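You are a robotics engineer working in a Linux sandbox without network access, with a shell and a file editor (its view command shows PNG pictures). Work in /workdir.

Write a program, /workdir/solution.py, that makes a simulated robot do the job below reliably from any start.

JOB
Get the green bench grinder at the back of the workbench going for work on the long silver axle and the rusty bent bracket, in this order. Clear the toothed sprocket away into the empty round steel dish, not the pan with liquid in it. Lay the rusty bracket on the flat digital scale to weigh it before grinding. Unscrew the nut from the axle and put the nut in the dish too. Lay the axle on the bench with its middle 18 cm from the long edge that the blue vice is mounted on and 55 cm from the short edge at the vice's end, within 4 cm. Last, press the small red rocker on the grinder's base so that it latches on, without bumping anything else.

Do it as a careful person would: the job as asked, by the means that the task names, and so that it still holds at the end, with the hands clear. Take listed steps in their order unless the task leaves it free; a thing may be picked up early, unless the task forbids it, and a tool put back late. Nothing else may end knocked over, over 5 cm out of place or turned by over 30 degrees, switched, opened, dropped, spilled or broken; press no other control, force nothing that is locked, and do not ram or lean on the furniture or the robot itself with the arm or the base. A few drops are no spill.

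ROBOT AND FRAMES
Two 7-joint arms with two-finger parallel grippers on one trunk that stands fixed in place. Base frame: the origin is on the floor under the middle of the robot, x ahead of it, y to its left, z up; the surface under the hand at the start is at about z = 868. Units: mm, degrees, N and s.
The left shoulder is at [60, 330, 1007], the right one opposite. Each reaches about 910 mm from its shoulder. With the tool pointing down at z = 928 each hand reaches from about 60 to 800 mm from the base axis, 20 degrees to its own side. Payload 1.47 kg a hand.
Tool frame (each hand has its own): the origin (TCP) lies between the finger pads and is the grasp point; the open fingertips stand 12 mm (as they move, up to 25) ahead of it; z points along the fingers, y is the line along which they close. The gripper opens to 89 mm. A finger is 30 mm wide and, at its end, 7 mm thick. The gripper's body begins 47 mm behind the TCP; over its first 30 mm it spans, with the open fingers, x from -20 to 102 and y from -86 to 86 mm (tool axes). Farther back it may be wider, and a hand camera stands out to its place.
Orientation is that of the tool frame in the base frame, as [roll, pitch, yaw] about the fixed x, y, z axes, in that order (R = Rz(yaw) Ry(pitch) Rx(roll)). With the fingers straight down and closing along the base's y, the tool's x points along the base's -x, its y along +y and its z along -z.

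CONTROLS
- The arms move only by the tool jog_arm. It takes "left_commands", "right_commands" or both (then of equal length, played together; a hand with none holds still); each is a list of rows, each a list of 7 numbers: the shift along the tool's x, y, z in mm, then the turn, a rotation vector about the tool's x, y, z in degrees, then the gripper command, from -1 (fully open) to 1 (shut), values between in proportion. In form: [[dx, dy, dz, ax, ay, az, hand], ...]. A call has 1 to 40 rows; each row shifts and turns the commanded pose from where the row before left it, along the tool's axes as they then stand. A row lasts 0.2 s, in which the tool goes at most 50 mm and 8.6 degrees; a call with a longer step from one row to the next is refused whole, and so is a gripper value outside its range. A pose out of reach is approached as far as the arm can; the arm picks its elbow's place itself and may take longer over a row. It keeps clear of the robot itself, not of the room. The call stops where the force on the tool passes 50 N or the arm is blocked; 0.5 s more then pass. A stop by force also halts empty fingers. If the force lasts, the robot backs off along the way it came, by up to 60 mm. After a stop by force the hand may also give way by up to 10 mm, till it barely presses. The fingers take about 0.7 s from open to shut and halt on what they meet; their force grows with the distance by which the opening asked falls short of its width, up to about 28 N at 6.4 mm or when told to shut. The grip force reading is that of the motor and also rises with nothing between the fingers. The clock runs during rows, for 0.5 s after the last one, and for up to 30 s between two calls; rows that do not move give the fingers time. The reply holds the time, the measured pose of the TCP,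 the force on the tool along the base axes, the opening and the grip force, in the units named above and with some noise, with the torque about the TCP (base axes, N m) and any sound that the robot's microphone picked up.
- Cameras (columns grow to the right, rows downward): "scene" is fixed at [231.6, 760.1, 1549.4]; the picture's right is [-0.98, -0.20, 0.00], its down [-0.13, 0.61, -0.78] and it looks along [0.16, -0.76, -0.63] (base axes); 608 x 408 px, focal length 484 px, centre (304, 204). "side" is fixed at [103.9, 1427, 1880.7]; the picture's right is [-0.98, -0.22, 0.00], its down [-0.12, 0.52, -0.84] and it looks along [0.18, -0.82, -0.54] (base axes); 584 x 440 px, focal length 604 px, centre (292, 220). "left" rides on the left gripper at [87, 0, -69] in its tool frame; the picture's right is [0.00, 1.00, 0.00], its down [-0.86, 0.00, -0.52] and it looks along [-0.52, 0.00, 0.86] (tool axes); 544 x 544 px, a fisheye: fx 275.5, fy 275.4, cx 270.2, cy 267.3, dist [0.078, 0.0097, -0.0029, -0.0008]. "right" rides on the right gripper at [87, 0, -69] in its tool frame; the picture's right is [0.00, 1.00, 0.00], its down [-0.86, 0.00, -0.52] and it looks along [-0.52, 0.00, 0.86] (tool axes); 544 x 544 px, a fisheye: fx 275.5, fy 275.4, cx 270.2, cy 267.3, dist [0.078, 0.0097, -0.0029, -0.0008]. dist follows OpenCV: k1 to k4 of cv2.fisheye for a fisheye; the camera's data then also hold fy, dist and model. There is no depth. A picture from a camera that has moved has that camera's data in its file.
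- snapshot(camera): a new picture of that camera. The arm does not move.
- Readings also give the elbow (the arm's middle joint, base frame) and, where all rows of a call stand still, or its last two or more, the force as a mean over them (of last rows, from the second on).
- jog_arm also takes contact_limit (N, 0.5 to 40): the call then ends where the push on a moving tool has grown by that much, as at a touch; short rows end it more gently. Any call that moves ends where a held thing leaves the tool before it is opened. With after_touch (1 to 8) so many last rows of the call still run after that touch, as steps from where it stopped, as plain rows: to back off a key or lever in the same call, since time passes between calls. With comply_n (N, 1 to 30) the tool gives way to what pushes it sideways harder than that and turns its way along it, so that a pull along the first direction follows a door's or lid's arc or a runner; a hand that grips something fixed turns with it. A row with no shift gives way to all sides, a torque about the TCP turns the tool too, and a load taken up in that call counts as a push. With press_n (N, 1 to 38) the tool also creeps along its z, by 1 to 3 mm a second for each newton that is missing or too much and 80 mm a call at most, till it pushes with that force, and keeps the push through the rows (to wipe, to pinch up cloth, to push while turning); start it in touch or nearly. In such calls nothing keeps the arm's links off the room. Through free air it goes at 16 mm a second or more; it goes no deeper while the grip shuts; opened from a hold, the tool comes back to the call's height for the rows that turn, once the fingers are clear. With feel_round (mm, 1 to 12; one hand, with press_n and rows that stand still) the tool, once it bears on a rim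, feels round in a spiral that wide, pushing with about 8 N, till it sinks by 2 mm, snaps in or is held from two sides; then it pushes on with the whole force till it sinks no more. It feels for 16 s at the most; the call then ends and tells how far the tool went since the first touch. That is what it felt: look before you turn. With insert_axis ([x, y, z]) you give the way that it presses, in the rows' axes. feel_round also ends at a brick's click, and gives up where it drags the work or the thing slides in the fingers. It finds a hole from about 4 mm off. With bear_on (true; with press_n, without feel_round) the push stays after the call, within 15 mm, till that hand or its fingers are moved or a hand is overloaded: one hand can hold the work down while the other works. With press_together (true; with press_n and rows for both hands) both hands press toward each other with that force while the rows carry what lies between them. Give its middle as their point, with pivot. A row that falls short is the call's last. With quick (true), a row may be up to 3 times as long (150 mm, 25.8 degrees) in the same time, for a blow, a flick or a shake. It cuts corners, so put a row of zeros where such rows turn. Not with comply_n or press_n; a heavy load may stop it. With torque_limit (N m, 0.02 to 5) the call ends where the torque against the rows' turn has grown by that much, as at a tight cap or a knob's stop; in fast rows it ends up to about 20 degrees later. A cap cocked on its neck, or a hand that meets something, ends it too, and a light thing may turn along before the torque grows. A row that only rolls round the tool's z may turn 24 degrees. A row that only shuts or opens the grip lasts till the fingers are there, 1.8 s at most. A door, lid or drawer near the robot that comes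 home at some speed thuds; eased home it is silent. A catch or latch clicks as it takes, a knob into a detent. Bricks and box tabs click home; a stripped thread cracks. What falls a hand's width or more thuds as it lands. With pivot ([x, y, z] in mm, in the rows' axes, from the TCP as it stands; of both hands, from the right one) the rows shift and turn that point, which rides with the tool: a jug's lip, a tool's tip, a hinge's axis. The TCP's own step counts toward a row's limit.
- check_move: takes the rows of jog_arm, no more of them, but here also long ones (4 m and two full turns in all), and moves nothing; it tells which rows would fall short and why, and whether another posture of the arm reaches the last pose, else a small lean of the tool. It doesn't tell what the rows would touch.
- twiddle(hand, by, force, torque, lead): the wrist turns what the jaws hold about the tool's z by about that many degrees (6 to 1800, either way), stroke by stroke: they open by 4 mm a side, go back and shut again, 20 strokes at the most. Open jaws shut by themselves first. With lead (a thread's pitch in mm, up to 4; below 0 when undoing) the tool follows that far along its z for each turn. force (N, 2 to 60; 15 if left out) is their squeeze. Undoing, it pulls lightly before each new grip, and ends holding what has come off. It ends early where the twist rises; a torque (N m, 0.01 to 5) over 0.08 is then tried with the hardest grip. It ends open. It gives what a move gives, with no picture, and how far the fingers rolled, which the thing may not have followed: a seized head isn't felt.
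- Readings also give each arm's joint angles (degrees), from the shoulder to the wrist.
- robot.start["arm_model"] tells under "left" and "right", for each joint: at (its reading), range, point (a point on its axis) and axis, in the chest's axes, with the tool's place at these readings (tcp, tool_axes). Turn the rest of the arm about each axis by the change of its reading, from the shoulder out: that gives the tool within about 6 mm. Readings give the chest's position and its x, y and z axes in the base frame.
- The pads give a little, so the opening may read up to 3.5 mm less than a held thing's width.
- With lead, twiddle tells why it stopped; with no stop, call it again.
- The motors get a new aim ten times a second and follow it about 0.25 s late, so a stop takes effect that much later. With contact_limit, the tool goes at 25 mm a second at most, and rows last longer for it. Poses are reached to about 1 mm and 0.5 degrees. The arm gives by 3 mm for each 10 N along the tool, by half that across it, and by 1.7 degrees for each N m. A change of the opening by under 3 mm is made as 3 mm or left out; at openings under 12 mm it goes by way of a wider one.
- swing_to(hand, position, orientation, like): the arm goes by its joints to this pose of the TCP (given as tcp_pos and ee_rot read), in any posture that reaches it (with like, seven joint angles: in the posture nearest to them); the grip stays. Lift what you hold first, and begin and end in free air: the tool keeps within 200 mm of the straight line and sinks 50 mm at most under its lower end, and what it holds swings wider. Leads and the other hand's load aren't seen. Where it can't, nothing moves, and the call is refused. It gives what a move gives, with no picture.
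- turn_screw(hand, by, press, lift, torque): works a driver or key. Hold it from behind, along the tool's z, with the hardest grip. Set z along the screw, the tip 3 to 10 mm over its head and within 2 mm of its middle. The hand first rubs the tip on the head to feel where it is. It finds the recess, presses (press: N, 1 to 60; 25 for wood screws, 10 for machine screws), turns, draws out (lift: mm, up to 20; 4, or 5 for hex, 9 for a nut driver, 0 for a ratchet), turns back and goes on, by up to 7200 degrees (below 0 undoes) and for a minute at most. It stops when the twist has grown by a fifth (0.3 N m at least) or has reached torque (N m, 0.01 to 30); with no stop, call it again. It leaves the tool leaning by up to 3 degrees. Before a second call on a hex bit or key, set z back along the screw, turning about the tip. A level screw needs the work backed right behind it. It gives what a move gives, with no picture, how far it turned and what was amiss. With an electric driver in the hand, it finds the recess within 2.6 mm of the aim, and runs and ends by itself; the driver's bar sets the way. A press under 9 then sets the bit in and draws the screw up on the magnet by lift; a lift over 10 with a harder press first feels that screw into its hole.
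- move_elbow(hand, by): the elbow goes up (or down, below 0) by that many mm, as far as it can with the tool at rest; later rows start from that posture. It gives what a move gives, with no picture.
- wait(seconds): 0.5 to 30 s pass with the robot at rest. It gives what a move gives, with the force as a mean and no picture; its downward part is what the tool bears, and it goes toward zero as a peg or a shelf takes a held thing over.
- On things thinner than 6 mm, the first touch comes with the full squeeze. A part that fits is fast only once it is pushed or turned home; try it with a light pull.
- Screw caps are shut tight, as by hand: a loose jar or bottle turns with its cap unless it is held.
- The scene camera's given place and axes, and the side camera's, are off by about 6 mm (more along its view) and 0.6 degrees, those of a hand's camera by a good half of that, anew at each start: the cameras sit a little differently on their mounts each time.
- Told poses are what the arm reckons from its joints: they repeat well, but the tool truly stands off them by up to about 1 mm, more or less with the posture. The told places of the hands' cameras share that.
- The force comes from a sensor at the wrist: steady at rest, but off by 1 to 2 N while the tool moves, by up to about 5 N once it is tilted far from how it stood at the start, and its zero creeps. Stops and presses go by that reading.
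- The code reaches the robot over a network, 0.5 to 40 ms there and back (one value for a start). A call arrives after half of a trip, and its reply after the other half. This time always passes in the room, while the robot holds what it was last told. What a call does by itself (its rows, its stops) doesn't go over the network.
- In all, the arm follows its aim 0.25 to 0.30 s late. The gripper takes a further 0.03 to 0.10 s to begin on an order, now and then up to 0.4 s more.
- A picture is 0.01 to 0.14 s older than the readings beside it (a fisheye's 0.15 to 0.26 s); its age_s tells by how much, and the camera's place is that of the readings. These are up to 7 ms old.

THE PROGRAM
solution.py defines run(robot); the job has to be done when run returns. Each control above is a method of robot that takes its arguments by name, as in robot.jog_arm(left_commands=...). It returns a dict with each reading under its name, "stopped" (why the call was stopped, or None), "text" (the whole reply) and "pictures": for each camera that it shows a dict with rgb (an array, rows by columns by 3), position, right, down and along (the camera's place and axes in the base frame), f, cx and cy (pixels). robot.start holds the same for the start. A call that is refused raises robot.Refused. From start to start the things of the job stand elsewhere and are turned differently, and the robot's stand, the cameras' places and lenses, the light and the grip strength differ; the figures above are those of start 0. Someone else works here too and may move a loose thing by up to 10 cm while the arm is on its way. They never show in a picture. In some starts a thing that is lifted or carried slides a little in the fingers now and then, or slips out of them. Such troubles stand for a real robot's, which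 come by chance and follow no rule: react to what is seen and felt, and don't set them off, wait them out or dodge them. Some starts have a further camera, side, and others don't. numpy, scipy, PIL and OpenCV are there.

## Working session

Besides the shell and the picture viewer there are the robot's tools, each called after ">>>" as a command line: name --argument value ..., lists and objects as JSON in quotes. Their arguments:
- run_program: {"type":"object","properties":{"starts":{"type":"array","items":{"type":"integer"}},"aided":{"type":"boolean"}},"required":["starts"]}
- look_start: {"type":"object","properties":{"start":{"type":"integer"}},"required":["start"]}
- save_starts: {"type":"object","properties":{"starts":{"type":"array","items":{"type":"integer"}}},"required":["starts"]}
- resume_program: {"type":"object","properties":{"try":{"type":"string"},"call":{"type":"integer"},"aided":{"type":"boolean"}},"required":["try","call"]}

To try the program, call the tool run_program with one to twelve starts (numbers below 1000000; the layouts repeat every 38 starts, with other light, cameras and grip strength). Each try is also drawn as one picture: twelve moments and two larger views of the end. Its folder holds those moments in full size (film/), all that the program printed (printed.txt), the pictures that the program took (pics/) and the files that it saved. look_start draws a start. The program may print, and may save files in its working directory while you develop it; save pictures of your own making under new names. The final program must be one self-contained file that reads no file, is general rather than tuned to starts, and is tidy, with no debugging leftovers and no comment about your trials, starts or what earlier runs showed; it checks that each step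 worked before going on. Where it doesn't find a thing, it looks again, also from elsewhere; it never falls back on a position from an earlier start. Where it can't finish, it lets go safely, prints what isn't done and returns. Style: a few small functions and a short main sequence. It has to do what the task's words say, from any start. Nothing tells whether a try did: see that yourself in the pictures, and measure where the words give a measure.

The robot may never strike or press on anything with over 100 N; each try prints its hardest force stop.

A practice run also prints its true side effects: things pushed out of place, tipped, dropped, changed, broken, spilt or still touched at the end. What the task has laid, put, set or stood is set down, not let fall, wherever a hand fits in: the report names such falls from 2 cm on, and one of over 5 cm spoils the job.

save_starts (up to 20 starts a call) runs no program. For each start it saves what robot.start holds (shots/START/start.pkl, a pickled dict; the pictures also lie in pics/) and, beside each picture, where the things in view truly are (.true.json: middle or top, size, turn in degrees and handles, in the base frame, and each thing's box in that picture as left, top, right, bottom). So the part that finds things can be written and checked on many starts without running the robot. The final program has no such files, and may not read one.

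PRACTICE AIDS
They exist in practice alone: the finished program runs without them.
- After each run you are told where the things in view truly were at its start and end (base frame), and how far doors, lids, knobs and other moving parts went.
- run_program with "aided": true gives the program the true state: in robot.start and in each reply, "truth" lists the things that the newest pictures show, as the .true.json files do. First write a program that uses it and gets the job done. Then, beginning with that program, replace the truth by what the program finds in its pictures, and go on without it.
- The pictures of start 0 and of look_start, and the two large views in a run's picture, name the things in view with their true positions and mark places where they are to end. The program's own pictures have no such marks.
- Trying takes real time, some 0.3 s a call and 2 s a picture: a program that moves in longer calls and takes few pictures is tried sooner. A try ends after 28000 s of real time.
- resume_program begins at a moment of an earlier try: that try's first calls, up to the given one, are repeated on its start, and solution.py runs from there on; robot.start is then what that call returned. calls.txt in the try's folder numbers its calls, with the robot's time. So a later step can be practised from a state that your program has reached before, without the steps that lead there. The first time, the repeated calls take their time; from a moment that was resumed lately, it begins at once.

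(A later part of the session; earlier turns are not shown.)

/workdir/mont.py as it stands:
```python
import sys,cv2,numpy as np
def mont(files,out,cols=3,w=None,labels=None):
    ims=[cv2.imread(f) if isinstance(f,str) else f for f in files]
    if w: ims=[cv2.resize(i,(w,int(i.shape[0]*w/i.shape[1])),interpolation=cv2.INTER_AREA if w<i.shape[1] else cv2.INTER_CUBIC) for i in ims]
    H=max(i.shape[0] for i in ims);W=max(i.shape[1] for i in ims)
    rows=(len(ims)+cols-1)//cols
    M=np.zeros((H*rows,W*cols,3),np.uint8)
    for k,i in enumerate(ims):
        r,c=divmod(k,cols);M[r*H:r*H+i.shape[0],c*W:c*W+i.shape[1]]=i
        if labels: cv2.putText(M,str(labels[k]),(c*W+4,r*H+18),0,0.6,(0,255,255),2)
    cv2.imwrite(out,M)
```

```bash
cd /workdir; ls runs/003_start0 runs/003_start0/*/ | head -100; head -80 runs/003_start0/printed.txt | cut -c1-220; grep -E "^touch|^hand" runs/003_start0/printed.txt; head -20 runs/003_start0/calls.txt
```

```text
runs/003_start0:
ax1.pkl
ax1.png
ax2.pkl
ax2.png
ax3.pkl
ax3.png
br1.pkl
br1.png
br2.pkl
br2.png
calls.txt
film
film.png
g-100.pkl
g-100.png
g-25.pkl
g-25.png
g-50.pkl
g-50.png
g-75.pkl
g-75.png
g0.pkl
g0.png
g100.pkl
g100.png
g25.pkl
g25.png
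g50.pkl
g50.png
g75.pkl
g75.png
l0.pkl
l0.png
pics
printed.txt
sc1.pkl
sc1.png
sc2.pkl
sc2.png
sd1.pkl
sd1.png
sd2.pkl
sd2.png
solution.py
spr1.pkl
spr1.png
spr2.pkl
spr2.png
sw1.pkl
sw1.png
sw2.pkl
sw2.png
sw3.pkl
sw3.png

runs/003_start0/film/:
00_0s.png
01_6s.png
02_17s.png
03_22s.png
04_28s.png
05_34s.png
06_46s.png
07_51s.png
08_57s.png
09_59s.png
10_64s.png
11_64s.png

runs/003_start0/pics/:
000_left.json
000_left.png
000_right.json
000_right.png
000_scene.json
000_scene.png
000_side.json
000_side.png
002_left.json
002_left.png
004_left.json
004_left.png
006_left.json
006_left.png
009_left.json
009_left.png
011_left.json
011_left.png
013_left.json
013_left.png
016_left.json
016_left.png
022_left.json
022_left.png
028_left.json
028_left.png
034_left.json
034_left.png
040_left.json
['Refused', 'start']
move left [ 354  250 1150] err [-0.2  0.4 -0.2] rot 0.1 F [-0.1, 0.0, -0.2] J [39.5, -32.5, -15.6, 114.9, -8.4, 96.6, -154.9] 
1.3207170963287354
time: 1.3
left_tcp_pos: [353.8, 250.4, 1149.8]
left_ee_rot: [-180.0, 0.0, 179.9]
left_wrist_force: [-0.1, 0.0, -0.2]
left_moment: [0.0, -0.01, 0.0]
left_width: 88.8
left_grasp_force: 0.1
left_joint angles: [39.5, -32.5, -15.6, 114.9, -8.4, 96.6, -154.9]
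left_elbow: [-19.9, 413.9, 1281.1]
right_tcp_pos: [365.6, -138.6, 1123.7]
right_ee_rot: [180.0, 0.0, 180.0]
right_wrist_force: [0.0, 0.0, 0.1]
right_moment: [0.01, -0.01, 0.0]
right_width: 88.8
right_grasp_force: 0.1
right_joint angles: [64.1, -24.3, -24.1, 112.3, -9.7, 90.1, -138.0]
right_elbow: [46.0, -408.0, 1293.9]
left joints allow a turn about the tool's z of: [90.0, -360.0]
chest position: [-0.1, 0.0, 1007.0]
chest axes: [[1.0, 0.0001, 0.0], [-0.0001, 1.0, 0.0], [0.0, 0.0, 1.0]]
['stopped', 'text', 'time', 'left_tcp_pos', 'left_ee_rot', 'left_wrist_force', 'left_moment', 'left_width', 'left_grasp_force', 'left_joint angles', 'left_elbow', 'right_tcp_pos', 'right_ee_rot', 'right_wrist_force', 'ri
1.170231819152832
taken
move left [433. 301. 943.] err [0.  0.1 0.1] rot 0.1 F [-0.3, -0.4, 0.1] J [37.6, -19.7, -31.0, 138.0, -11.6, 59.6, -166.0] 
move left [393. 301. 913.] err [ 0.1 -1.2  0.4] rot 0.4 F [0.2, -0.2, -0.1] J [35.4, -26.1, -28.9, 148.3, -15.0, 55.6, -162.1] 
move left [320. 159. 978.] err [-0.7  1.1  0.3] rot 0.1 F [0.0, 0.2, 0.2] J [44.9, -32.7, -9.9, 144.3, -5.8, 68.3, -141.4] 
move left [320.  97. 923.] err [ 0.5 -0.9 -0.3] rot 0.4 F [-0.1, 0.2, -0.3] J [48.6, -20.0, -6.3, 144.5, -2.6, 55.9, -135.9] 
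move left [320. 237. 923.] err [-0.3  0.9 -1.2] rot 0.7 F [0.1, 0.0, 0.1] J [37.6, -39.7, -17.4, 157.4, -12.2, 60.9, -150.2] 
move left [400 180 920] err [ 1.2 -0.3  0.1] rot 0.4 F [0.0, 0.1, 0.1] J [43.5, -15.9, -18.9, 140.5, -6.4, 55.1, -151.0] 
hand left -1 88.8 0.1
move left [400 180 900] err [-0.6  0.2 -0.5] rot 0.3 F [0.0, 0.1, -0.1] J [43.4, -14.4, -19.1, 142.9, -6.2, 51.1, -151.3] 
move left [400 180 870] err [ 0.3 -0.1 10.4] rot 0.2 F [0.0, 0.3, 0.3] J [43.5, -12.1, -19.5, 144.5, -5.6, 47.3, -151.8] stopped in row 12 (left hand): the force on the tool changed by as much as was asked; the commanded
touch 88.8 [400.3, 179.9, 880.4] [0.0, 0.3, 0.3]
move left [400 180 905] err [-1.2  0.1 -0.5] rot 0.7 F [0.0, 0.1, -0.2] J [43.1, -15.5, -18.8, 143.2, -6.4, 51.3, -150.6] 
hand left -0.75 78.0 0.1
move left [400 180 900] err [0.3 0.3 0.1] rot 0.2 F [-0.2, 0.0, 0.0] J [43.3, -14.5, -19.3, 143.0, -5.7, 50.9, -151.8] 
move left [400 180 870] err [ 0.5 -0.3 14.3] rot 0.2 F [-0.1, -0.1, 0.6] J [43.4, -12.5, -19.4, 144.1, -5.5, 48.0, -152.1] stopped in row 10 (left hand): the force on the tool changed by as much as was asked; the command
touch 78.0 [400.5, 179.7, 884.3] [-0.1, -0.1, 0.6]
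move left [400 180 905] err [-0.2  0.5  0.7] rot 0.3 F [-0.2, 0.1, -0.2] J [43.1, -15.1, -18.9, 142.6, -6.0, 51.9, -151.7] 
hand left -0.5 66.8 0.1
move left [400 180 900] err [ 0.   0.4 -0.2] rot 0.5 F [0.0, 0.2, -0.2] J [43.0, -14.2, -18.7, 142.8, -6.2, 51.2, -150.9] 
move left [400 180 870] err [ 0.2 -0.2 17.5] rot 0.3 F [-0.1, 0.0, 0.2] J [43.1, -13.1, -19.1, 144.0, -5.6, 48.4, -151.6] stopped in row 9 (left hand): the force on the tool changed by as much as was asked; the commanded
touch 66.8 [400.2, 179.8, 887.5] [-0.1, 0.0, 0.2]
move left [400 180 905] err [-0.2  0.3  0.2] rot 0.3 F [0.2, 0.1, -0.1] J [42.9, -15.2, -18.7, 142.7, -6.0, 51.7, -151.7] 
hand left -0.25 56.0 0.0
move left [400 180 900] err [-0.1 -0.2  0.4] rot 0.2 F [0.1, 0.2, 0.1] J [42.9, -14.4, -18.5, 142.8, -6.1, 51.1, -151.1] 
move left [400 180 870] err [ 0.1 -0.5 20. ] rot 0.2 F [0.0, 0.4, 0.6] J [42.9, -13.2, -18.8, 143.7, -5.7, 49.1, -151.5] stopped in row 8 (left hand): the force on the tool changed by as much as was asked; the commanded 
touch 56.0 [400.1, 179.5, 890.0] [0.0, 0.4, 0.6]
move left [400 180 905] err [0.  0.6 0.1] rot 0.1 F [0.0, 0.0, -0.1] J [42.7, -15.0, -18.4, 142.5, -6.1, 51.9, -151.3] 
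hand left 0 44.8 0.1
move left [400 180 900] err [ 0.2  0.4 -0.3] rot 0.1 F [0.6, -0.1, 0.3] J [42.8, -14.4, -18.5, 143.0, -6.0, 50.9, -151.3] 
move left [400 180 870] err [-0.1  0.  21.7] rot 0.2 F [-0.1, -0.1, 0.4] J [42.8, -13.5, -18.7, 143.7, -5.6, 49.3, -152.0] stopped in row 6 (left hand): the force on the tool changed by as much as was asked; the commande
touch 44.8 [399.9, 180.0, 891.7] [-0.1, -0.1, 0.4]
move left [400 180 905] err [ 0.2 -0.4 -0.4] rot 0.2 F [0.1, 0.1, -0.1] J [42.7, -14.9, -18.4, 142.6, -5.8, 51.7, -151.8] 
hand left 0.25 32.8 0.0
move left [400 180 900] err [0.1 0.6 0.4] rot 0.3 F [0.0, 0.0, 0.0] J [42.6, -14.5, -18.5, 143.0, -5.8, 50.9, -151.5] 
move left [400 180 870] err [-0.5  0.6 22.8] rot 0.2 F [-0.1, 0.4, 0.7] J [42.6, -13.8, -18.6, 143.7, -5.7, 49.5, -151.6] stopped in row 6 (left hand): the force on the tool changed by as much as was asked; the commanded
touch 32.8 [399.5, 180.6, 892.8] [-0.1, 0.4, 0.7]
move left [400 180 905] err [ 0.5 -0.2 -0.1] rot 0.2 F [0.0, 0.1, 0.1] J [42.5, -14.9, -18.3, 142.5, -5.8, 51.7, -151.4] 
hand left 0.5 22.0 0.0
move left [400 180 900] err [-0.1 -0.5 -0.5] rot 0.2 F [0.0, 0.0, -0.1] J [42.6, -14.4, -18.3, 143.1, -5.7, 50.7, -151.4] 
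move left [400 180 870] err [-0.6  0.2 23.4] rot 0.2 F [-0.2, 0.5, 0.4] J [42.5, -13.8, -18.4, 143.7, -5.6, 49.5, -151.5] stopped in row 5 (left hand): the force on the tool changed by as much as was asked; the commanded
touch 22.0 [399.4, 180.2, 893.4] [-0.2, 0.5, 0.4]
move left [400 180 905] err [ 0.4 -0.6  1. ] rot 0.3 F [0.2, -0.1, 0.3] J [42.4, -15.0, -18.0, 142.5, -6.1, 51.9, -150.9] 
hand left 0.75 10.8 0.0
move left [400 180 900] err [0.4 0.6 0.4] rot 0.3 F [0.0, 0.3, -0.1] J [42.5, -14.2, -18.4, 142.7, -5.7, 51.2, -151.9] 
move left [400 180 870] err [ 0.5  0.5 23.1] rot 0.2 F [-0.1, 0.3, 0.5] J [42.5, -13.4, -18.5, 143.3, -5.5, 49.9, -152.0] stopped in row 5 (left hand): the force on the tool changed by as much as was asked; the commanded
touch 10.8 [400.5, 180.5, 893.1] [-0.1, 0.3, 0.5]
move left [400 180 905] err [-0.1  0.1  0.4] rot 0.4 F [0.0, 0.2, 0.0] J [42.3, -15.3, -18.1, 142.9, -5.8, 51.5, -151.7] 
hand left 1 0.0 23.1
move left [400 180 900] err [ 0.5 -1.2 -0.1] rot 0.3 F [0.2, 0.0, 0.0] J [42.4, -14.3, -18.0, 142.9, -6.0, 50.7, -151.3] 
move left [400 180 870] err [-0.3 -0.1 22.5] rot 0.3 F [-0.4, 0.3, 0.5] J [42.4, -13.4, -18.3, 143.4, -5.4, 49.8, -152.0] stopped in row 5 (left hand): the force on the tool changed by as much as was asked; the commanded
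touch 0.0 [399.7, 179.9, 892.5] [-0.4, 0.3, 0.5]
move left [400 180 905] err [ 0.6  0.1 -0.2] rot 0.3 F [0.1, 0.0, -0.2] J [42.2, -14.8, -17.9, 142.5, -6.1, 51.7, -151.4] 
time: 49.6
left_tcp_pos: [400.6, 180.1, 904.8]
left_ee_rot: [179.8, 0.2, 179.9]
hand left -1 88.8 0.1
touch 88.8 [400.3, 179.9, 880.4] [0.0, 0.3, 0.3]
hand left -0.75 78.0 0.1
touch 78.0 [400.5, 179.7, 884.3] [-0.1, -0.1, 0.6]
hand left -0.5 66.8 0.1
touch 66.8 [400.2, 179.8, 887.5] [-0.1, 0.0, 0.2]
hand left -0.25 56.0 0.0
touch 56.0 [400.1, 179.5, 890.0] [0.0, 0.4, 0.6]
hand left 0 44.8 0.1
touch 44.8 [399.9, 180.0, 891.7] [-0.1, -0.1, 0.4]
hand left 0.25 32.8 0.0
touch 32.8 [399.5, 180.6, 892.8] [-0.1, 0.4, 0.7]
hand left 0.5 22.0 0.0
touch 22.0 [399.4, 180.2, 893.4] [-0.2, 0.5, 0.4]
hand left 0.75 10.8 0.0
touch 10.8 [400.5, 180.5, 893.1] [-0.1, 0.3, 0.5]
hand left 1 0.0 23.1
touch 0.0 [399.7, 179.9, 892.5] [-0.4, 0.3, 0.5]
1 1.3 s jog_arm
2 1.4 s snapshot
3 3.3 s jog_arm
4 3.3 s snapshot
5 4.2 s jog_arm
6 4.2 s snapshot
7 6.0 s jog_arm
8 6.0 s snapshot
9 7.1 s jog_arm
10 7.1 s snapshot
11 8.7 s jog_arm
12 8.7 s snapshot
13 9.8 s jog_arm
14 10.6 s jog_arm
15 10.6 s snapshot
16 11.3 s jog_arm
17 14.2 s jog_arm
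18 14.9 s jog_arm
19 15.9 s jog_arm
20 15.9 s snapshot
```

```bash
cd /workdir; python3 -c "
from mont import *
R='runs/003_start0/'
S=['spr1','spr2','ax1','ax2','ax3','br2']
mont([R+s+'.png' for s in S],'v/a.png',3,labels=S)
S=['sw1','sw2','sw3','sc1','sc2','sd1']
mont([R+s+'.png' for s in S],'v/b.png',3,labels=S)
"
```

```text
(no output)
```

View /workdir/v/a.png

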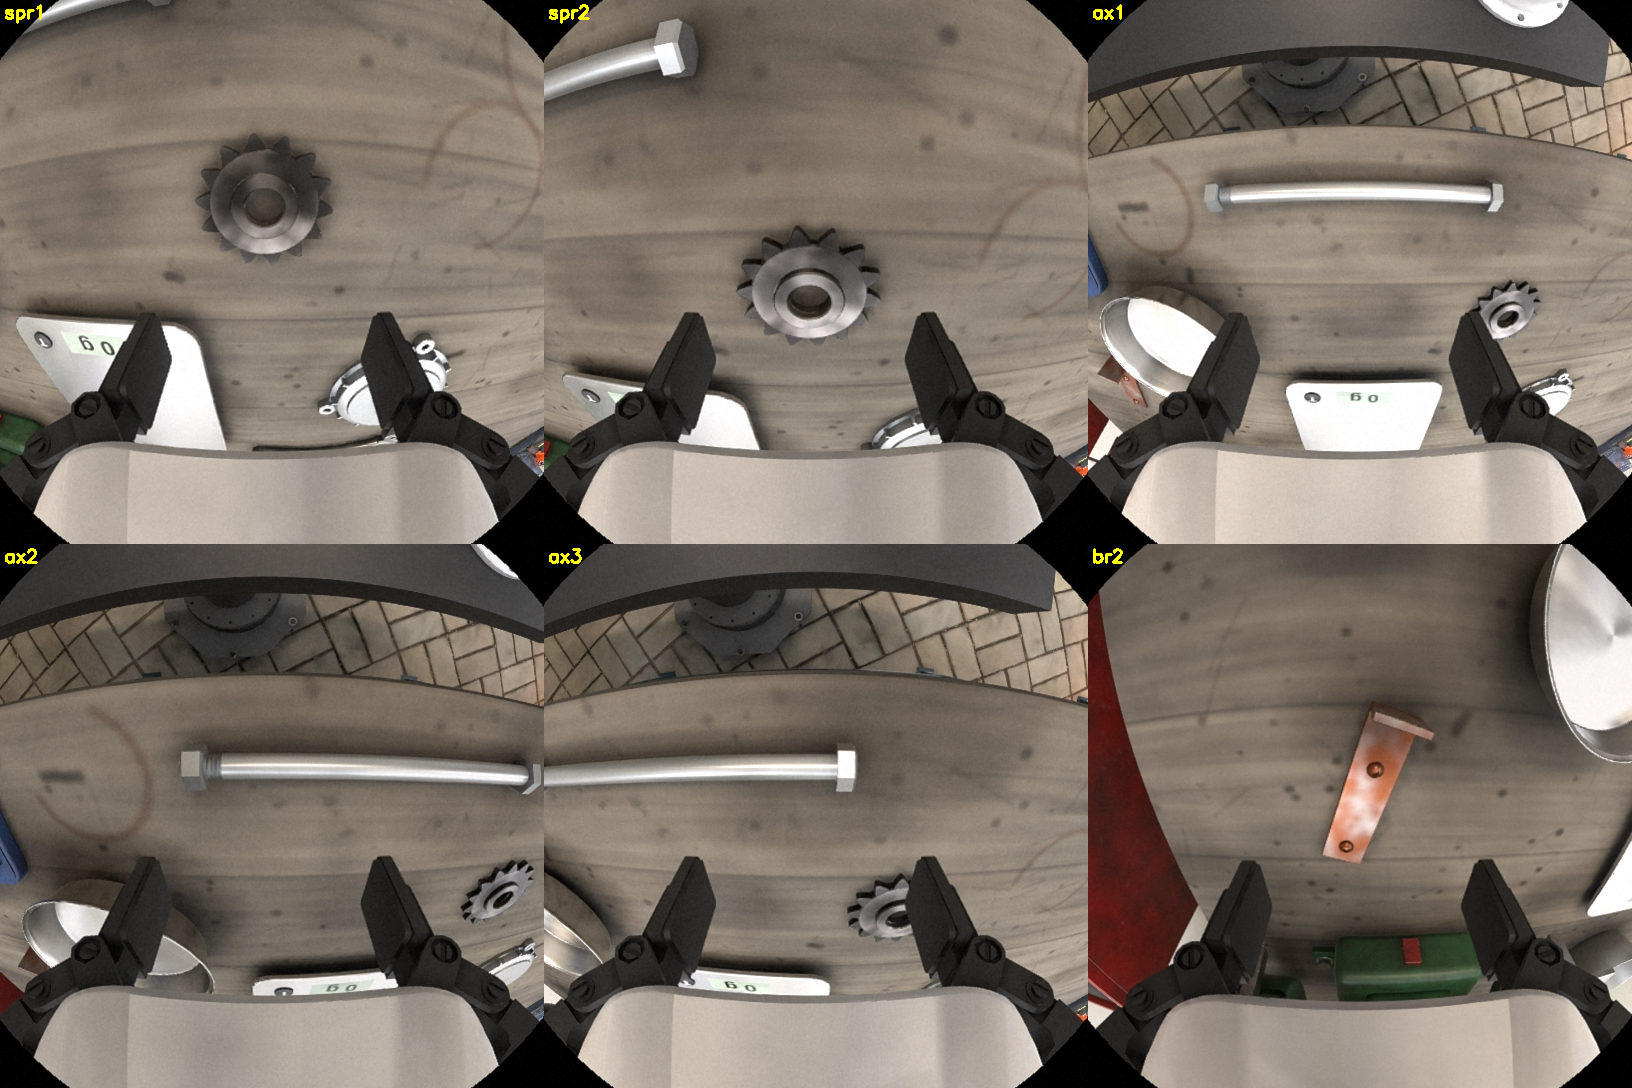

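View /workdir/v/b.png

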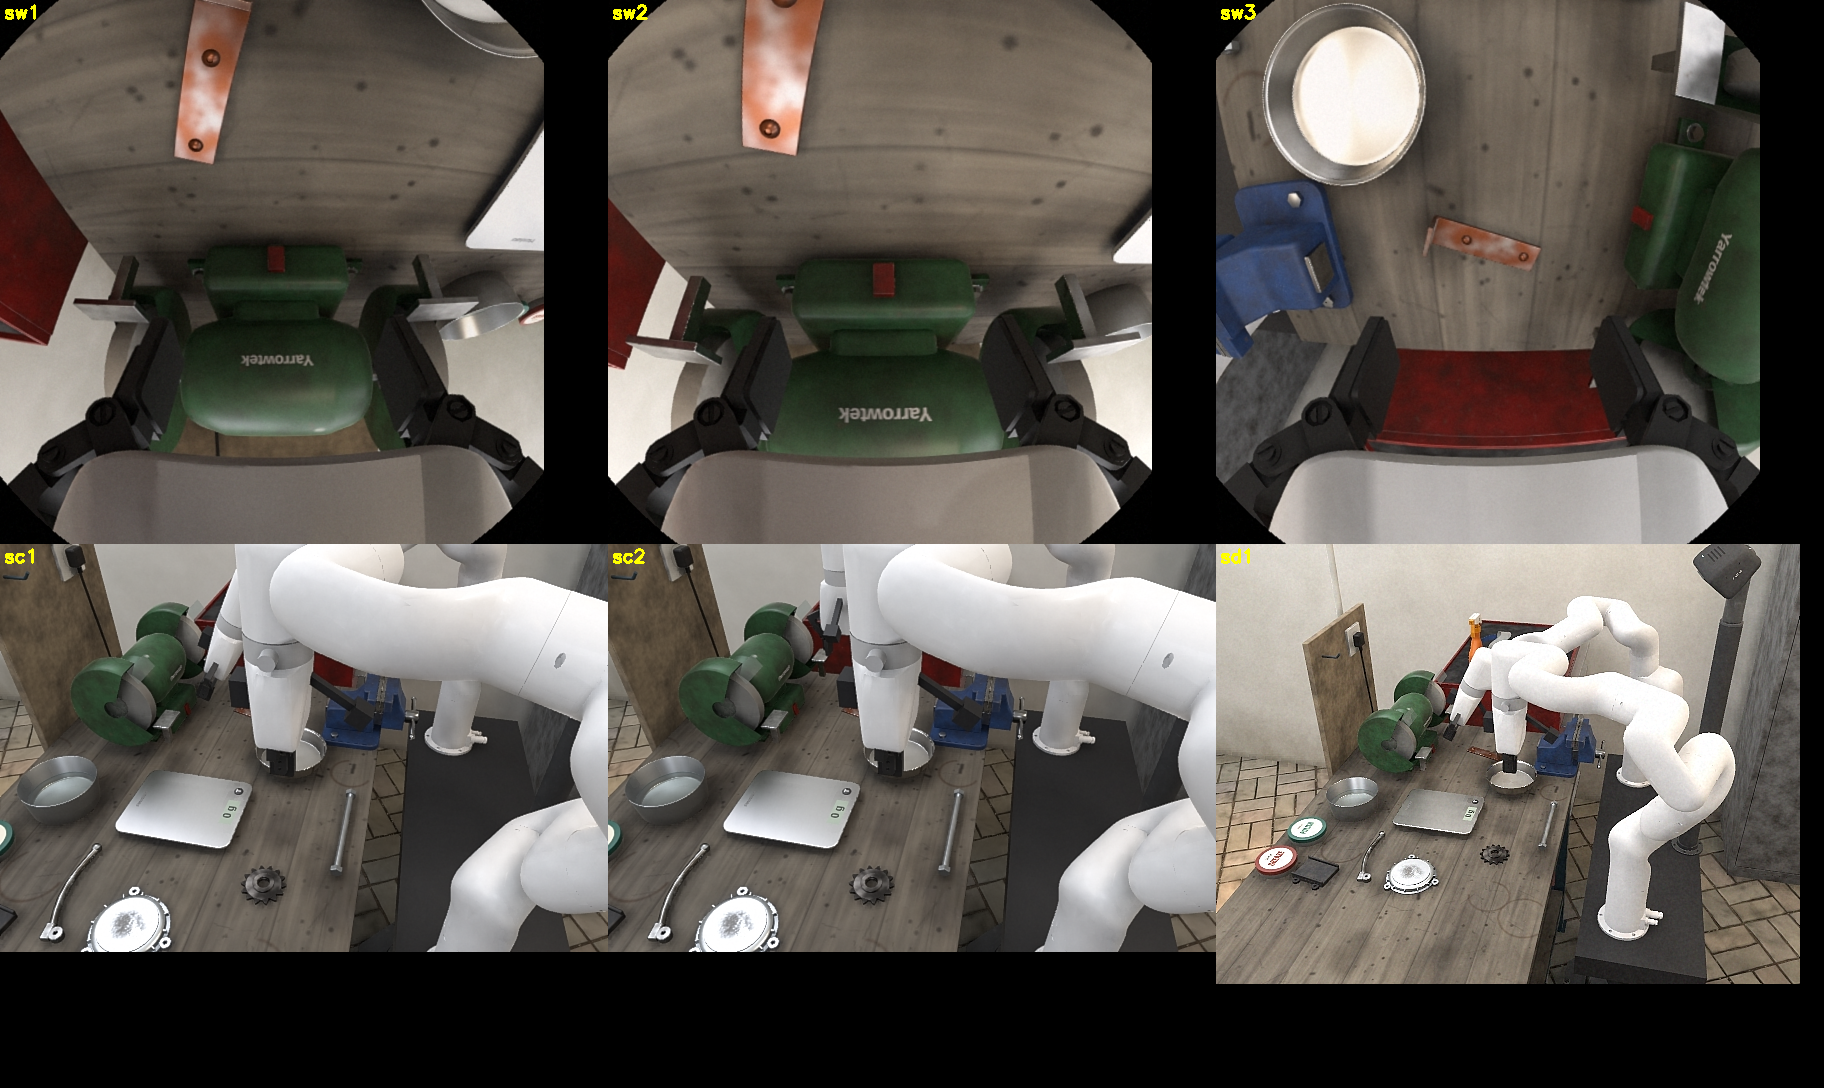

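```bash
cd /workdir; cat > cam.py <<'E'
import numpy as np, cv2, pickle
def project(c,P):
    d=np.asarray(P,float)-c['position']
    x,y,z=d@np.asarray(c['right']),d@np.asarray(c['down']),d@np.asarray(c['along'])
    if c.get('model')=='fisheye':
        r=np.hypot(x,y)+1e-9; t=np.arctan2(r,z); k=c['dist']; t2=t*t
        s=t*(1+t2*(k[0]+t2*(k[1]+t2*(k[2]+t2*k[3]))))/r
        return np.stack([c['cx']+c['f']*x*s,c['cy']+c['fy']*y*s],-1)
    return np.stack([c['cx']+c['f']*x/z,c['cy']+c['f']*y/z],-1)
def ray(c,uv):
    uv=np.asarray(uv,float); x=(uv[...,0]-c['cx'])/c['f']; y=(uv[...,1]-c['cy'])/c.get('fy',c['f'])
    if c.get('model')=='fisheye':
        rd=np.hypot(x,y)+1e-12; t=rd.copy(); k=c['dist']
        for _ in range(12):
            t2=t*t; t=rd/(1+t2*(k[0]+t2*(k[1]+t2*(k[2]+t2*k[3]))))
        x,y,z=x/rd*np.sin(t),y/rd*np.sin(t),np.cos(t)
    else: z=np.ones_like(x)
    return x[...,None]*c['right']+y[...,None]*c['down']+z[...,None]*c['along']
def hit(c,uv,z):
    r=ray(c,uv); return c['position']+r*((z-c['position'][2])/r[...,2])[...,None]
def plane(c,o,u,v,nu,nv,res):
    a,b=np.meshgrid((np.arange(nu)-(nu-1)/2)*res,(np.arange(nv)-(nv-1)/2)*res)
    P=np.asarray(o,float)+a[...,None]*np.asarray(u,float)+b[...,None]*np.asarray(v,float)
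    uv=project(c,P).astype(np.float32)
    return cv2.remap(c['rgb'],uv[...,0],uv[...,1],cv2.INTER_CUBIC)
def grid(im,res,step=10):
    im=np.ascontiguousarray(im[...,::-1]); h,w=im.shape[:2]
    for k in range(-100,100):
        x=int(round((w-1)/2+k*step/res)); y=int(round((h-1)/2+k*step/res))
        L=12 if k%5==0 else 6
        cv2.line(im,(x,0),(x,L),(0,255,255)); cv2.line(im,(0,y),(L,y),(0,255,255))
        for j in range(-100,100):
            yy=int(round((h-1)/2+j*step/res))
            if 0<=x<w and 0<=yy<h: im[yy,x]=(0,255,255) if k or j else (0,0,255); 
    cv2.drawMarker(im,(w//2,h//2),(0,0,255),cv2.MARKER_CROSS,8)
    return im
def load(f): return pickle.load(open(f,'rb'))
E
python3 -c "
from cam import *; from mont import *
R='runs/003_start0/'
L=lambda n:load(R+n+'.pkl')
X=[0,1,0];Y=[1,0,0]
ims=[grid(plane(L('spr1'),[393,301,875],X,Y,540,540,.2),.2),
grid(plane(L('ax2'),[280,80,878],X,Y,540,540,.15),.15),
grid(plane(L('ax3'),[280,245,878],X,Y,540,540,.15),.15),
grid(plane(L('br2'),[539,-166,872],X,Y,540,540,.3),.3),
grid(plane(L('sw2'),[692,-120,896],[0,-1,0],[0,0,-1],540,540,.2),.2),
grid(plane(L('sw3'),[419,-12,910],X,Y,540,540,.4),.4)]
mont(ims,'v/a.png',3)
im=cv2.imread(R+'sc2.png')[0:260,150:410]; im2=cv2.imread('shots/8/pics/000_scene.png')[0:260,200:460]; im3=cv2.imread('shots/2/pics/000_scene.png')[0:260,30:290]
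mont([im,im2,im3],'v/b.png',3,w=600)
"
```

```text
(no output)
```

View /workdir/v/a.png

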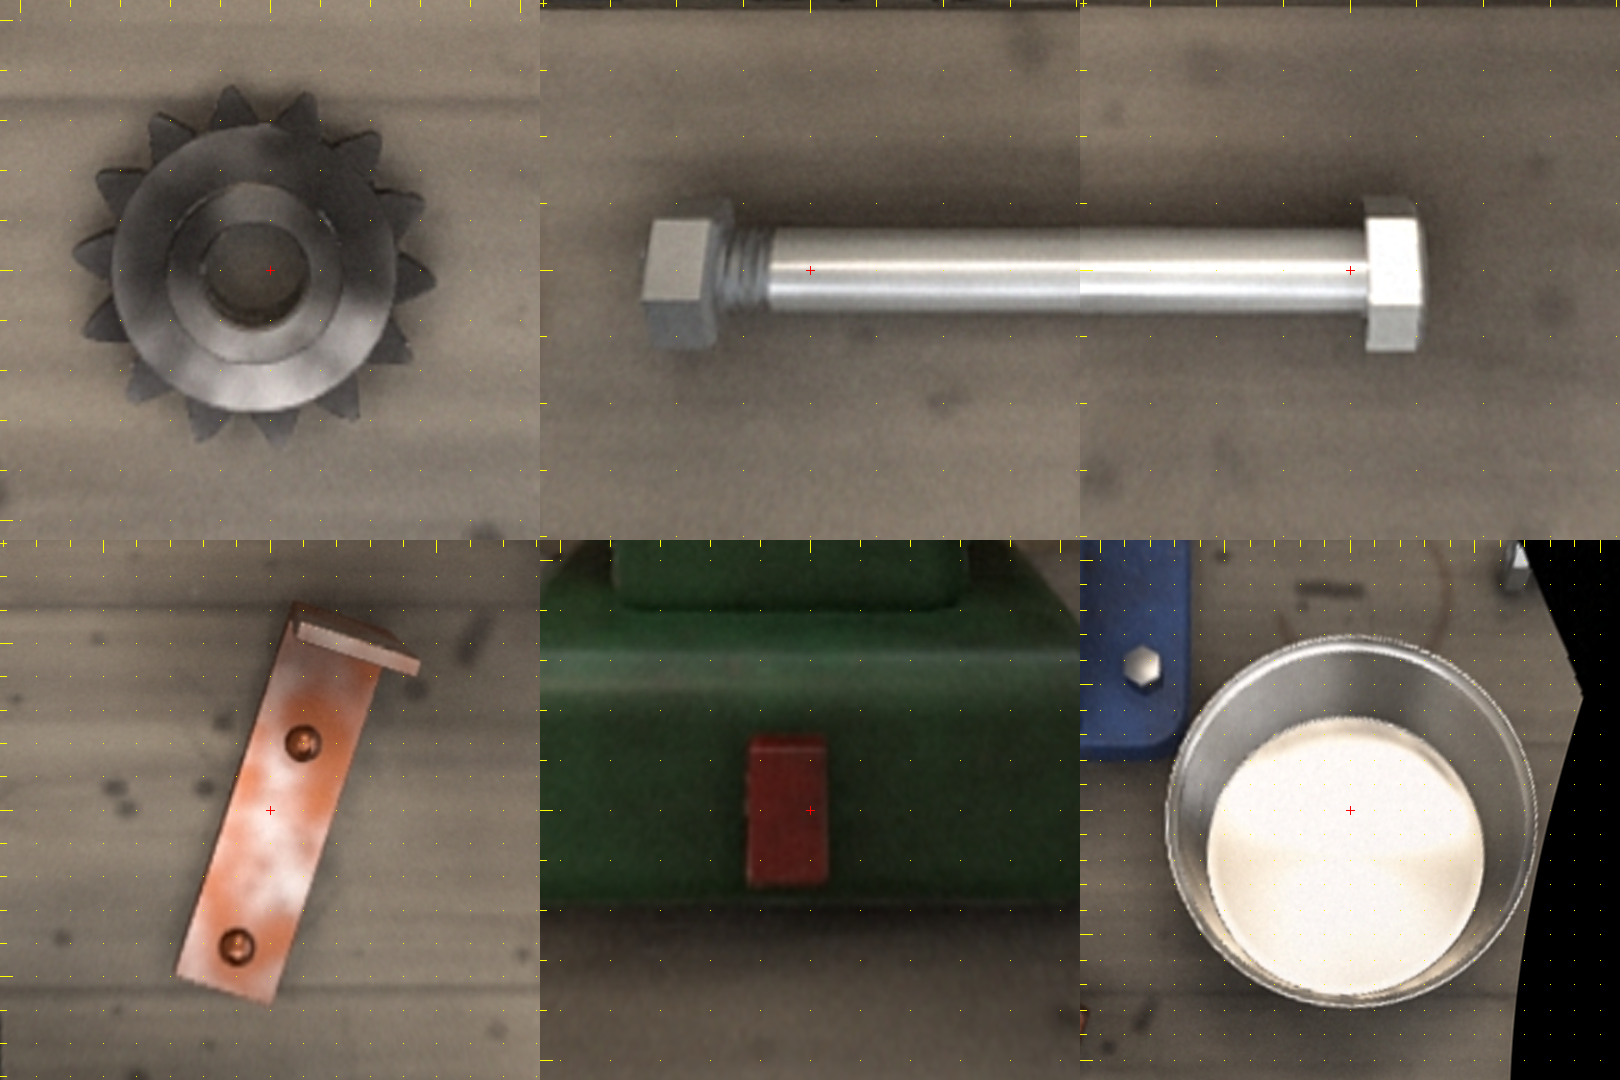

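View /workdir/v/b.png

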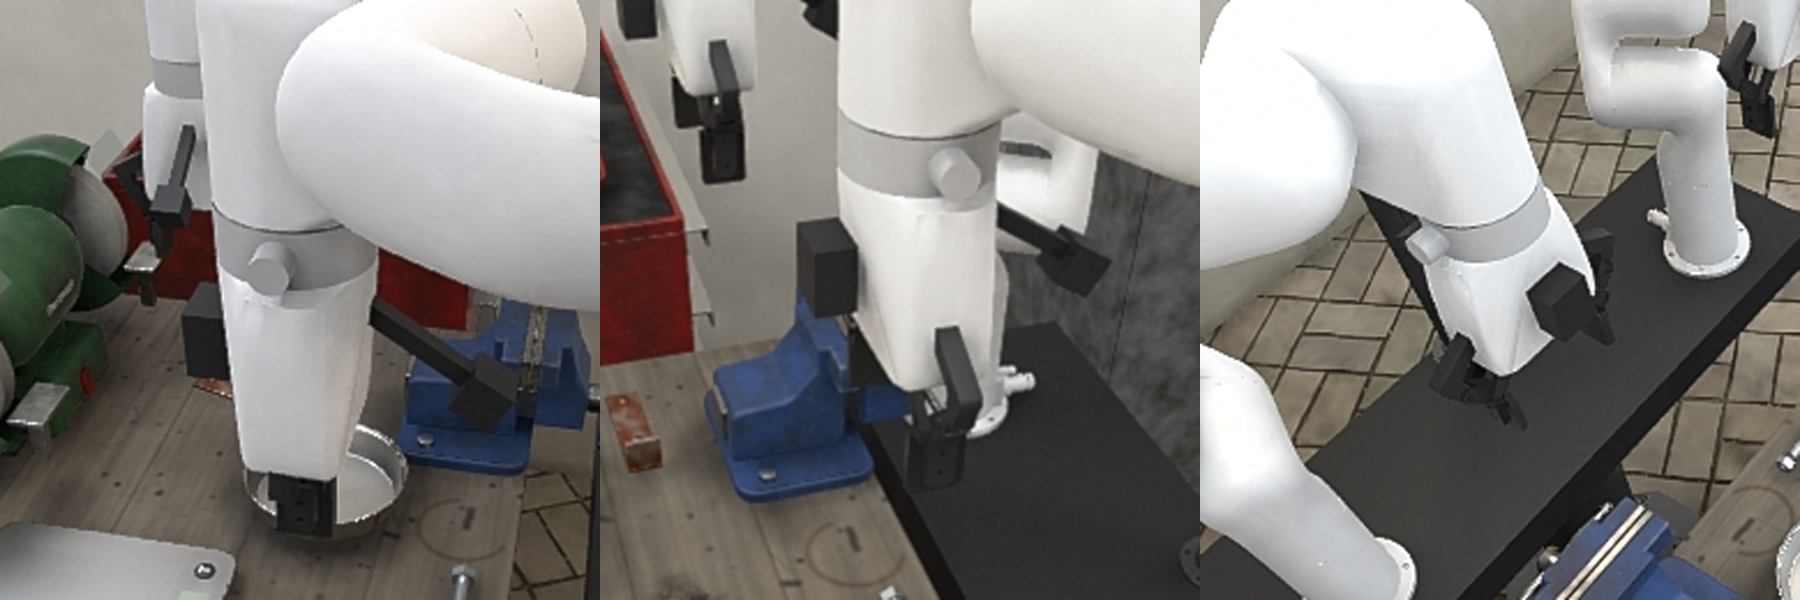

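```bash
cd /workdir; cat > lib1.py <<'E'
import numpy as np, cv2, time, pickle
from scipy.spatial.transform import Rotation as Rot
SH={'left':np.array([60,330,1007.]),'right':np.array([60,-330,1007.])}
DOWN=np.array([0,0,-1.])
def unit(v): v=np.asarray(v,float); return v/np.linalg.norm(v)
def frame(z,x):
    z=unit(z); x=np.asarray(x,float); x=unit(x-z*(x@z)); return np.column_stack([x,np.cross(z,x),z])
def down(yaw=0,tilt=0):
    return Rot.from_euler('z',yaw,degrees=True).as_matrix()@Rot.from_euler('y',-tilt,degrees=True).as_matrix()@np.diag([-1.,1,-1])
def neutral(h,p,z):
    out=(p-247*z-SH[h])*[1,1,0]
    out=unit(unit(out)+unit((p-SH[h])*[1,1,0]))
    return Rot.align_vectors([z],[DOWN])[0].as_matrix()@frame(DOWN,out)
def roll(h,p,R):
    M=neutral(h,p,R[:,2]).T@R
    return np.degrees(np.arctan2(M[1,0],M[0,0]))
def rz(a): return Rot.from_euler('z',a,degrees=True).as_matrix()
class Bot:
    def __init__(s,robot):
        s.r=robot; s.last=robot.start; s.grip={h:float(np.clip(1-s.last[h+'_width']/44.4,-1,1)) if s.last[h+'_grasp_force']<10 else 1. for h in SH}; s.cmd={h:s.pose(h) for h in SH}
    def pose(s,h):
        return np.array(s.last[h+'_tcp_pos'],float),Rot.from_euler('xyz',s.last[h+'_ee_rot'],degrees=True).as_matrix()
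    def rows(s,h,p,R,step=40,turn=8):
        p0,R0=s.cmd[h]
        a0,a1=roll(h,p0,R0),roll(h,p,R)
        j7=s.last[h+'_joint angles'][6]*(1 if h=='right' else -1)
        a0+=360*round((j7-a0)/360)
        sw=Rot.align_vectors([R[:,2]],[R0[:,2]])[0]
        M=(sw.as_matrix()@R0).T@R; tw=np.degrees(np.arctan2(M[1,0],M[0,0]))
        tw+=360*round((a1-a0-tw)/360)
        ang=np.degrees(sw.magnitude())
        n=max(1,int(np.ceil(max(np.linalg.norm(p-p0)/step,np.hypot(ang,tw)/turn))))
        out=[];Ri=R0
        for i in range(1,n+1):
            Rn=Rot.from_rotvec(sw.as_rotvec()*i/n).as_matrix()@R0@rz(tw*i/n)
            out.append([*(Ri.T@(p-p0)/n),*Rot.from_matrix(Ri.T@Rn).as_rotvec(degrees=True),s.grip[h]]); Ri=Rn
        return [[float(v) for v in r] for r in out]
    def jog(s,h,rows,**k):
        s.last=s.r.jog_arm(**{h+'_commands':rows},**k)
        return s.last
    def move(s,h,p,R=None,step=40,turn=8,**k):
        p=np.asarray(p,float); R=s.cmd[h][1] if R is None else R
        rows=s.rows(h,p,R,step,turn)
        for i in range(0,len(rows),40):
            s.jog(h,rows[i:i+40],**k)
            if s.last['stopped']: break
        q,Q=s.pose(h)
        s.cmd[h]=(q,R) if s.last['stopped'] else (p,R)
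        if np.linalg.norm(q-p)>4 or np.degrees(Rot.from_matrix(Q.T@R).magnitude())>2: s.cmd[h]=(q,Q)
        print('move',h,np.round(p,1),'err',np.round(q-p,1),'rot',round(np.degrees(Rot.from_matrix(Q.T@R).magnitude()),1),'F',s.last[h+'_wrist_force'],'w',s.last[h+'_width'],'J',s.last[h+'_joint angles'],'roll',round(roll(h,q,Q)),s.last['stopped'] or '',flush=True)
    def hand(s,h,g,n=1):
        s.grip[h]=float(g); s.jog(h,[[0,0,0,0,0,0,float(g)]]*n); print('hand',h,g,s.last[h+'_width'],s.last[h+'_grasp_force'],s.last[h+'_wrist_force'])
    def width(s,h,w): s.hand(h,1-w/44.4)
    def snap(s,c,name=None):
        r=s.r.snapshot(camera=c); s.last={**s.last,**r}; p=r['pictures'][c]
        if name:
            d={k:p[k] for k in p}; d['reading']={k:v for k,v in s.last.items() if k not in('pictures','text')}
            pickle.dump(d,open(name+'.pkl','wb')); cv2.imwrite(name+'.png',p['rgb'][...,::-1])
        return p
    def show(s,*names):
        T=things(s.last)
        for n in names: print('  truth',T.get(n))
def things(rep): return {t['name']:t for t in rep['truth']}
E
cat > exp2.py <<'E'
def run(robot):
    b=Bot(robot); T=things(robot.start)
    ax=np.array(T['front wheel axle']['centre'])
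    R=frame(DOWN,[0,1,0])
    b.move('left',[ax[0]+40,ax[1],1050],R); b.width('left',40)
    b.move('left',[ax[0],ax[1],920],R)
    b.move('left',[ax[0],ax[1],868+25.4+1],R,step=10)
    b.hand('left',1)
    b.move('left',[ax[0],ax[1],950],R,step=15)
    b.last=robot.wait(seconds=0.5); print(b.last['left_wrist_force'],b.last['left_moment'])
    b.move('left',[420,140,1090],R)
    b.snap('scene','sc0'); b.show('front wheel axle','axle nut')
    T=things(b.last); nut=np.array(T['axle nut']['centre'])
    R2=frame([0,1,0],[1,0,0])
    b.move('right',[420,-120,1120],R2); b.snap('right','r0')
    b.move('right',nut+[0,-70,0],R2); b.snap('right','r1'); b.width('right',45)
    b.move('right',nut+[0,-14,0],R2,step=10); b.snap('right','r2')
    b.hand('right',1); print(b.last['text']); b.snap('right','r3'); b.snap('scene','sc1'); b.show('front wheel axle','axle nut')
    for k in range(5):
        b.last=robot.twiddle(hand='right',by=-720,force=20,lead=-1.75); print(b.last['text'])
        b.snap('right','t%d'%k); b.snap('scene','ts%d'%k); b.show('front wheel axle','axle nut')
        if b.last['right_grasp_force']>8: break
E
cat lib1.py exp2.py > solution.py
```

```text
(no output)
```

>>> run_program --starts '[0]' --aided true

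```text
start 0: the program ran to its end; ended at 272 s after 31 calls; force stops 0; side effects: wheel axle is still touched; wheel axle/cap is still touched; picture: runs/004_start0/film.png
truly, at the start (base frame, mm): greasy drive sprocket middle [393.0, 301.0, 873.0], turned 163.0 degrees; steel parts dish middle [419.0, -12.0, 889.0], turned 173.0 degrees; rusty exhaust hanger middle [539.0, -166.0, 885.0], turned 162.0 degrees; kitchen scale pan top [598.0, 170.0, 886.0], turned -90.0 degrees; front wheel axle middle [280.0, 159.0, 878.0], turned 0.0 degrees; workbench top [600.0, 547.0, 868.0], turned -90.0 degrees; bench grinder switch middle [694.0, -120.0, 896.0], turned to -7.0 degrees (shut -7.0, open 7.0); vice jaw middle [250.0, -170.0, 938.0], slid to 0.0 (shut 0.0, open 80.0); vice screw bar middle [175.0, -170.0, 914.0], turned to 0.0 degrees (shut 0.0, open 200.0); axle nut middle [280.0, 67.0, 878.0], turned 0.0 degrees; kitchen scale tare button middle [494.0, 115.0, 887.0], slid to -0.0 (shut 0.0, open 2.0); kitchen scale middle [580.0, 170.0, 877.0], turned -90.0 degrees; bench grinder wheels middle [770.0, -120.0, 993.0], turned to 0.0 degrees (shut 0.0, open 180.0)
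truly, at the end (base frame, mm): greasy drive sprocket middle [393.0, 301.0, 873.0], turned 163.0 degrees; steel parts dish middle [419.0, -12.0, 889.0], turned 173.0 degrees; rusty exhaust hanger middle [539.0, -166.0, 885.0], turned 162.0 degrees; kitchen scale pan top [598.0, 170.0, 886.0], turned -90.0 degrees; front wheel axle middle [418.0, 122.0, 1074.0], turned 0.0 degrees; workbench top [600.0, 547.0, 868.0], turned -90.0 degrees; bench grinder switch middle [694.0, -120.0, 896.0], turned to -7.0 degrees (shut -7.0, open 7.0); axle nut middle [416.0, 13.0, 1074.0], turned -1.0 degrees; kitchen scale tare button middle [494.0, 115.0, 887.0], slid to -0.0 (shut 0.0, open 2.0); kitchen scale middle [580.0, 170.0, 877.0], turned -90.0 degrees; vice jaw middle [250.0, -170.0, 938.0], slid to 0.0 (shut 0.0, open 80.0); vice screw bar middle [175.0, -170.0, 914.0], turned to 0.0 degrees (shut 0.0, open 200.0); bench grinder wheels middle [770.0, -120.0, 993.0], turned to 0.0 degrees (shut 0.0, open 180.0); round engine cover middle [572.0, 414.0, 877.0], turned -70.0 degrees; alloy brake lever middle [692.0, 373.0, 874.0], turned -82.0 degrees
truly, parts that move: bench grinder switch turns from -7 (shut) to 7 (open) degrees: -7 at the start, -7 to -7 on the way, -7 at the end; vice jaw slides from 0 (shut) to 80 (open) mm: 0 at the start, 0 to 0 on the way, 0 at the end; vice screw bar turns from 0 (shut) to 200 (open) degrees: 0 at the start, 0 to 0 on the way, 0 at the end; kitchen scale tare button slides from 0 (shut) to 2 (open) mm: -0 at the start, -0 to -0 on the way, -0 at the end; bench grinder wheels turns from 0 (shut) to 180 (open) degrees: 0 at the start, 0 to 0 on the way, 0 at the end
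0.0, 0.0, 1.0]]
fingers rolled: -720.0
strokes: 6
  truth {'name': 'front wheel axle', 'centre': [419.0, 130.0, 1074.0], 'size': [22.0, 19.0, 198.0], 'yaw': 0.0, 'tilt': 90, 'foot_top_z': [1064.0, 1084.0]}
  truth {'name': 'axle nut', 'centre': [418.0, 31.0, 1074.0], 'size': [22.0, 19.0, 10.0], 'yaw': 0.0, 'tilt': 90, 'foot_top_z': [1064.0, 1084.0]}
time: 214.0
left_tcp_pos: [418.0, 125.6, 1089.4]
left_ee_rot: [179.9, 0.5, 89.6]
left_wrist_force: [0.0, 0.0, -1.8]
left_mean force: [0.12, 0.14, -1.77]
left_moment: [0.01, 0.0, -0.01]
left_width: 11.5
left_grasp_force: 28.3
left_joint angles: [-20.8, -18.6, 42.0, 110.3, 12.9, 83.6, 107.9]
left_elbow: [20.0, 276.9, 1297.0]
right_tcp_pos: [418.0, 18.3, 1074.1]
right_ee_rot: [-89.1, -1.3, -0.5]
right_wrist_force: [-1.3, 0.1, -0.3]
right_mean force: [-1.48, 0.03, -0.19]
right_moment: [0.05, 0.0, -0.22]
right_width: 28.8
right_grasp_force: 0.0
right_joint angles: [14.1, -6.9, 4.3, 140.4, 104.2, 77.4, -46.5]
right_elbow: [74.9, -322.2, 1303.9]
chest position: [-0.1, 0.0, 1007.0]
chest axes: [[1.0, 0.0, 0.0], [0.0, 1.0, 0.0], [0.0, 0.0, 1.0]]
fingers rolled: -720.0
strokes: 6
  truth {'name': 'front wheel axle', 'centre': [418.0, 125.0, 1074.0], 'size': [22.0, 19.0, 198.0], 'yaw': 0.0, 'tilt': 90, 'foot_top_z': [1063.0, 1084.0]}
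  truth {'name': 'axle nut', 'centre': [417.0, 24.0, 1074.0], 'size': [22.0, 19.0, 10.0], 'yaw': 0.0, 'tilt': 90, 'foot_top_z': [1064.0, 1084.0]}
time: 271.9
left_tcp_pos: [417.3, 123.1, 1089.6]
left_ee_rot: [179.9, 0.3, 89.4]
left_wrist_force: [-0.1, 0.1, -1.6]
left_moment: [-0.02, -0.01, 0.0]
left_width: 11.5
left_grasp_force: 28.3
left_joint angles: [-20.7, -18.4, 42.4, 110.0, 12.6, 83.7, 108.3]
left_elbow: [20.9, 277.0, 1297.1]
right_tcp_pos: [415.7, 8.1, 1073.3]
right_ee_rot: [-89.1, -1.5, -0.7]
right_wrist_force: [-1.4, 0.3, -0.3]
right_moment: [0.03, 0.01, -0.22]
right_width: 18.8
right_grasp_force: 27.7
right_joint angles: [12.5, -7.9, 4.3, 141.7, 103.3, 78.6, -46.7]
right_elbow: [70.9, -323.8, 1303.9]
chest position: [-0.1, 0.0, 1007.0]
chest axes: [[1.0, 0.0, 0.0], [0.0, 1.0, 0.0], [0.0, 0.0, 1.0]]
fingers rolled: -720.0
strokes: 6
stopped: it has come off its thread and is still held
  truth {'name': 'front wheel axle', 'centre': [418.0, 122.0, 1074.0], 'size': [22.0, 19.0, 198.0], 'yaw': 0.0, 'tilt': 90, 'foot_top_z': [1064.0, 1084.0]}
  truth {'name': 'axle nut', 'centre': [416.0, 13.0, 1074.0], 'size': [22.0, 19.0, 10.0], 'yaw': -1.0, 'tilt': 90, 'foot_top_z': [1064.0, 1083.0]}
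```

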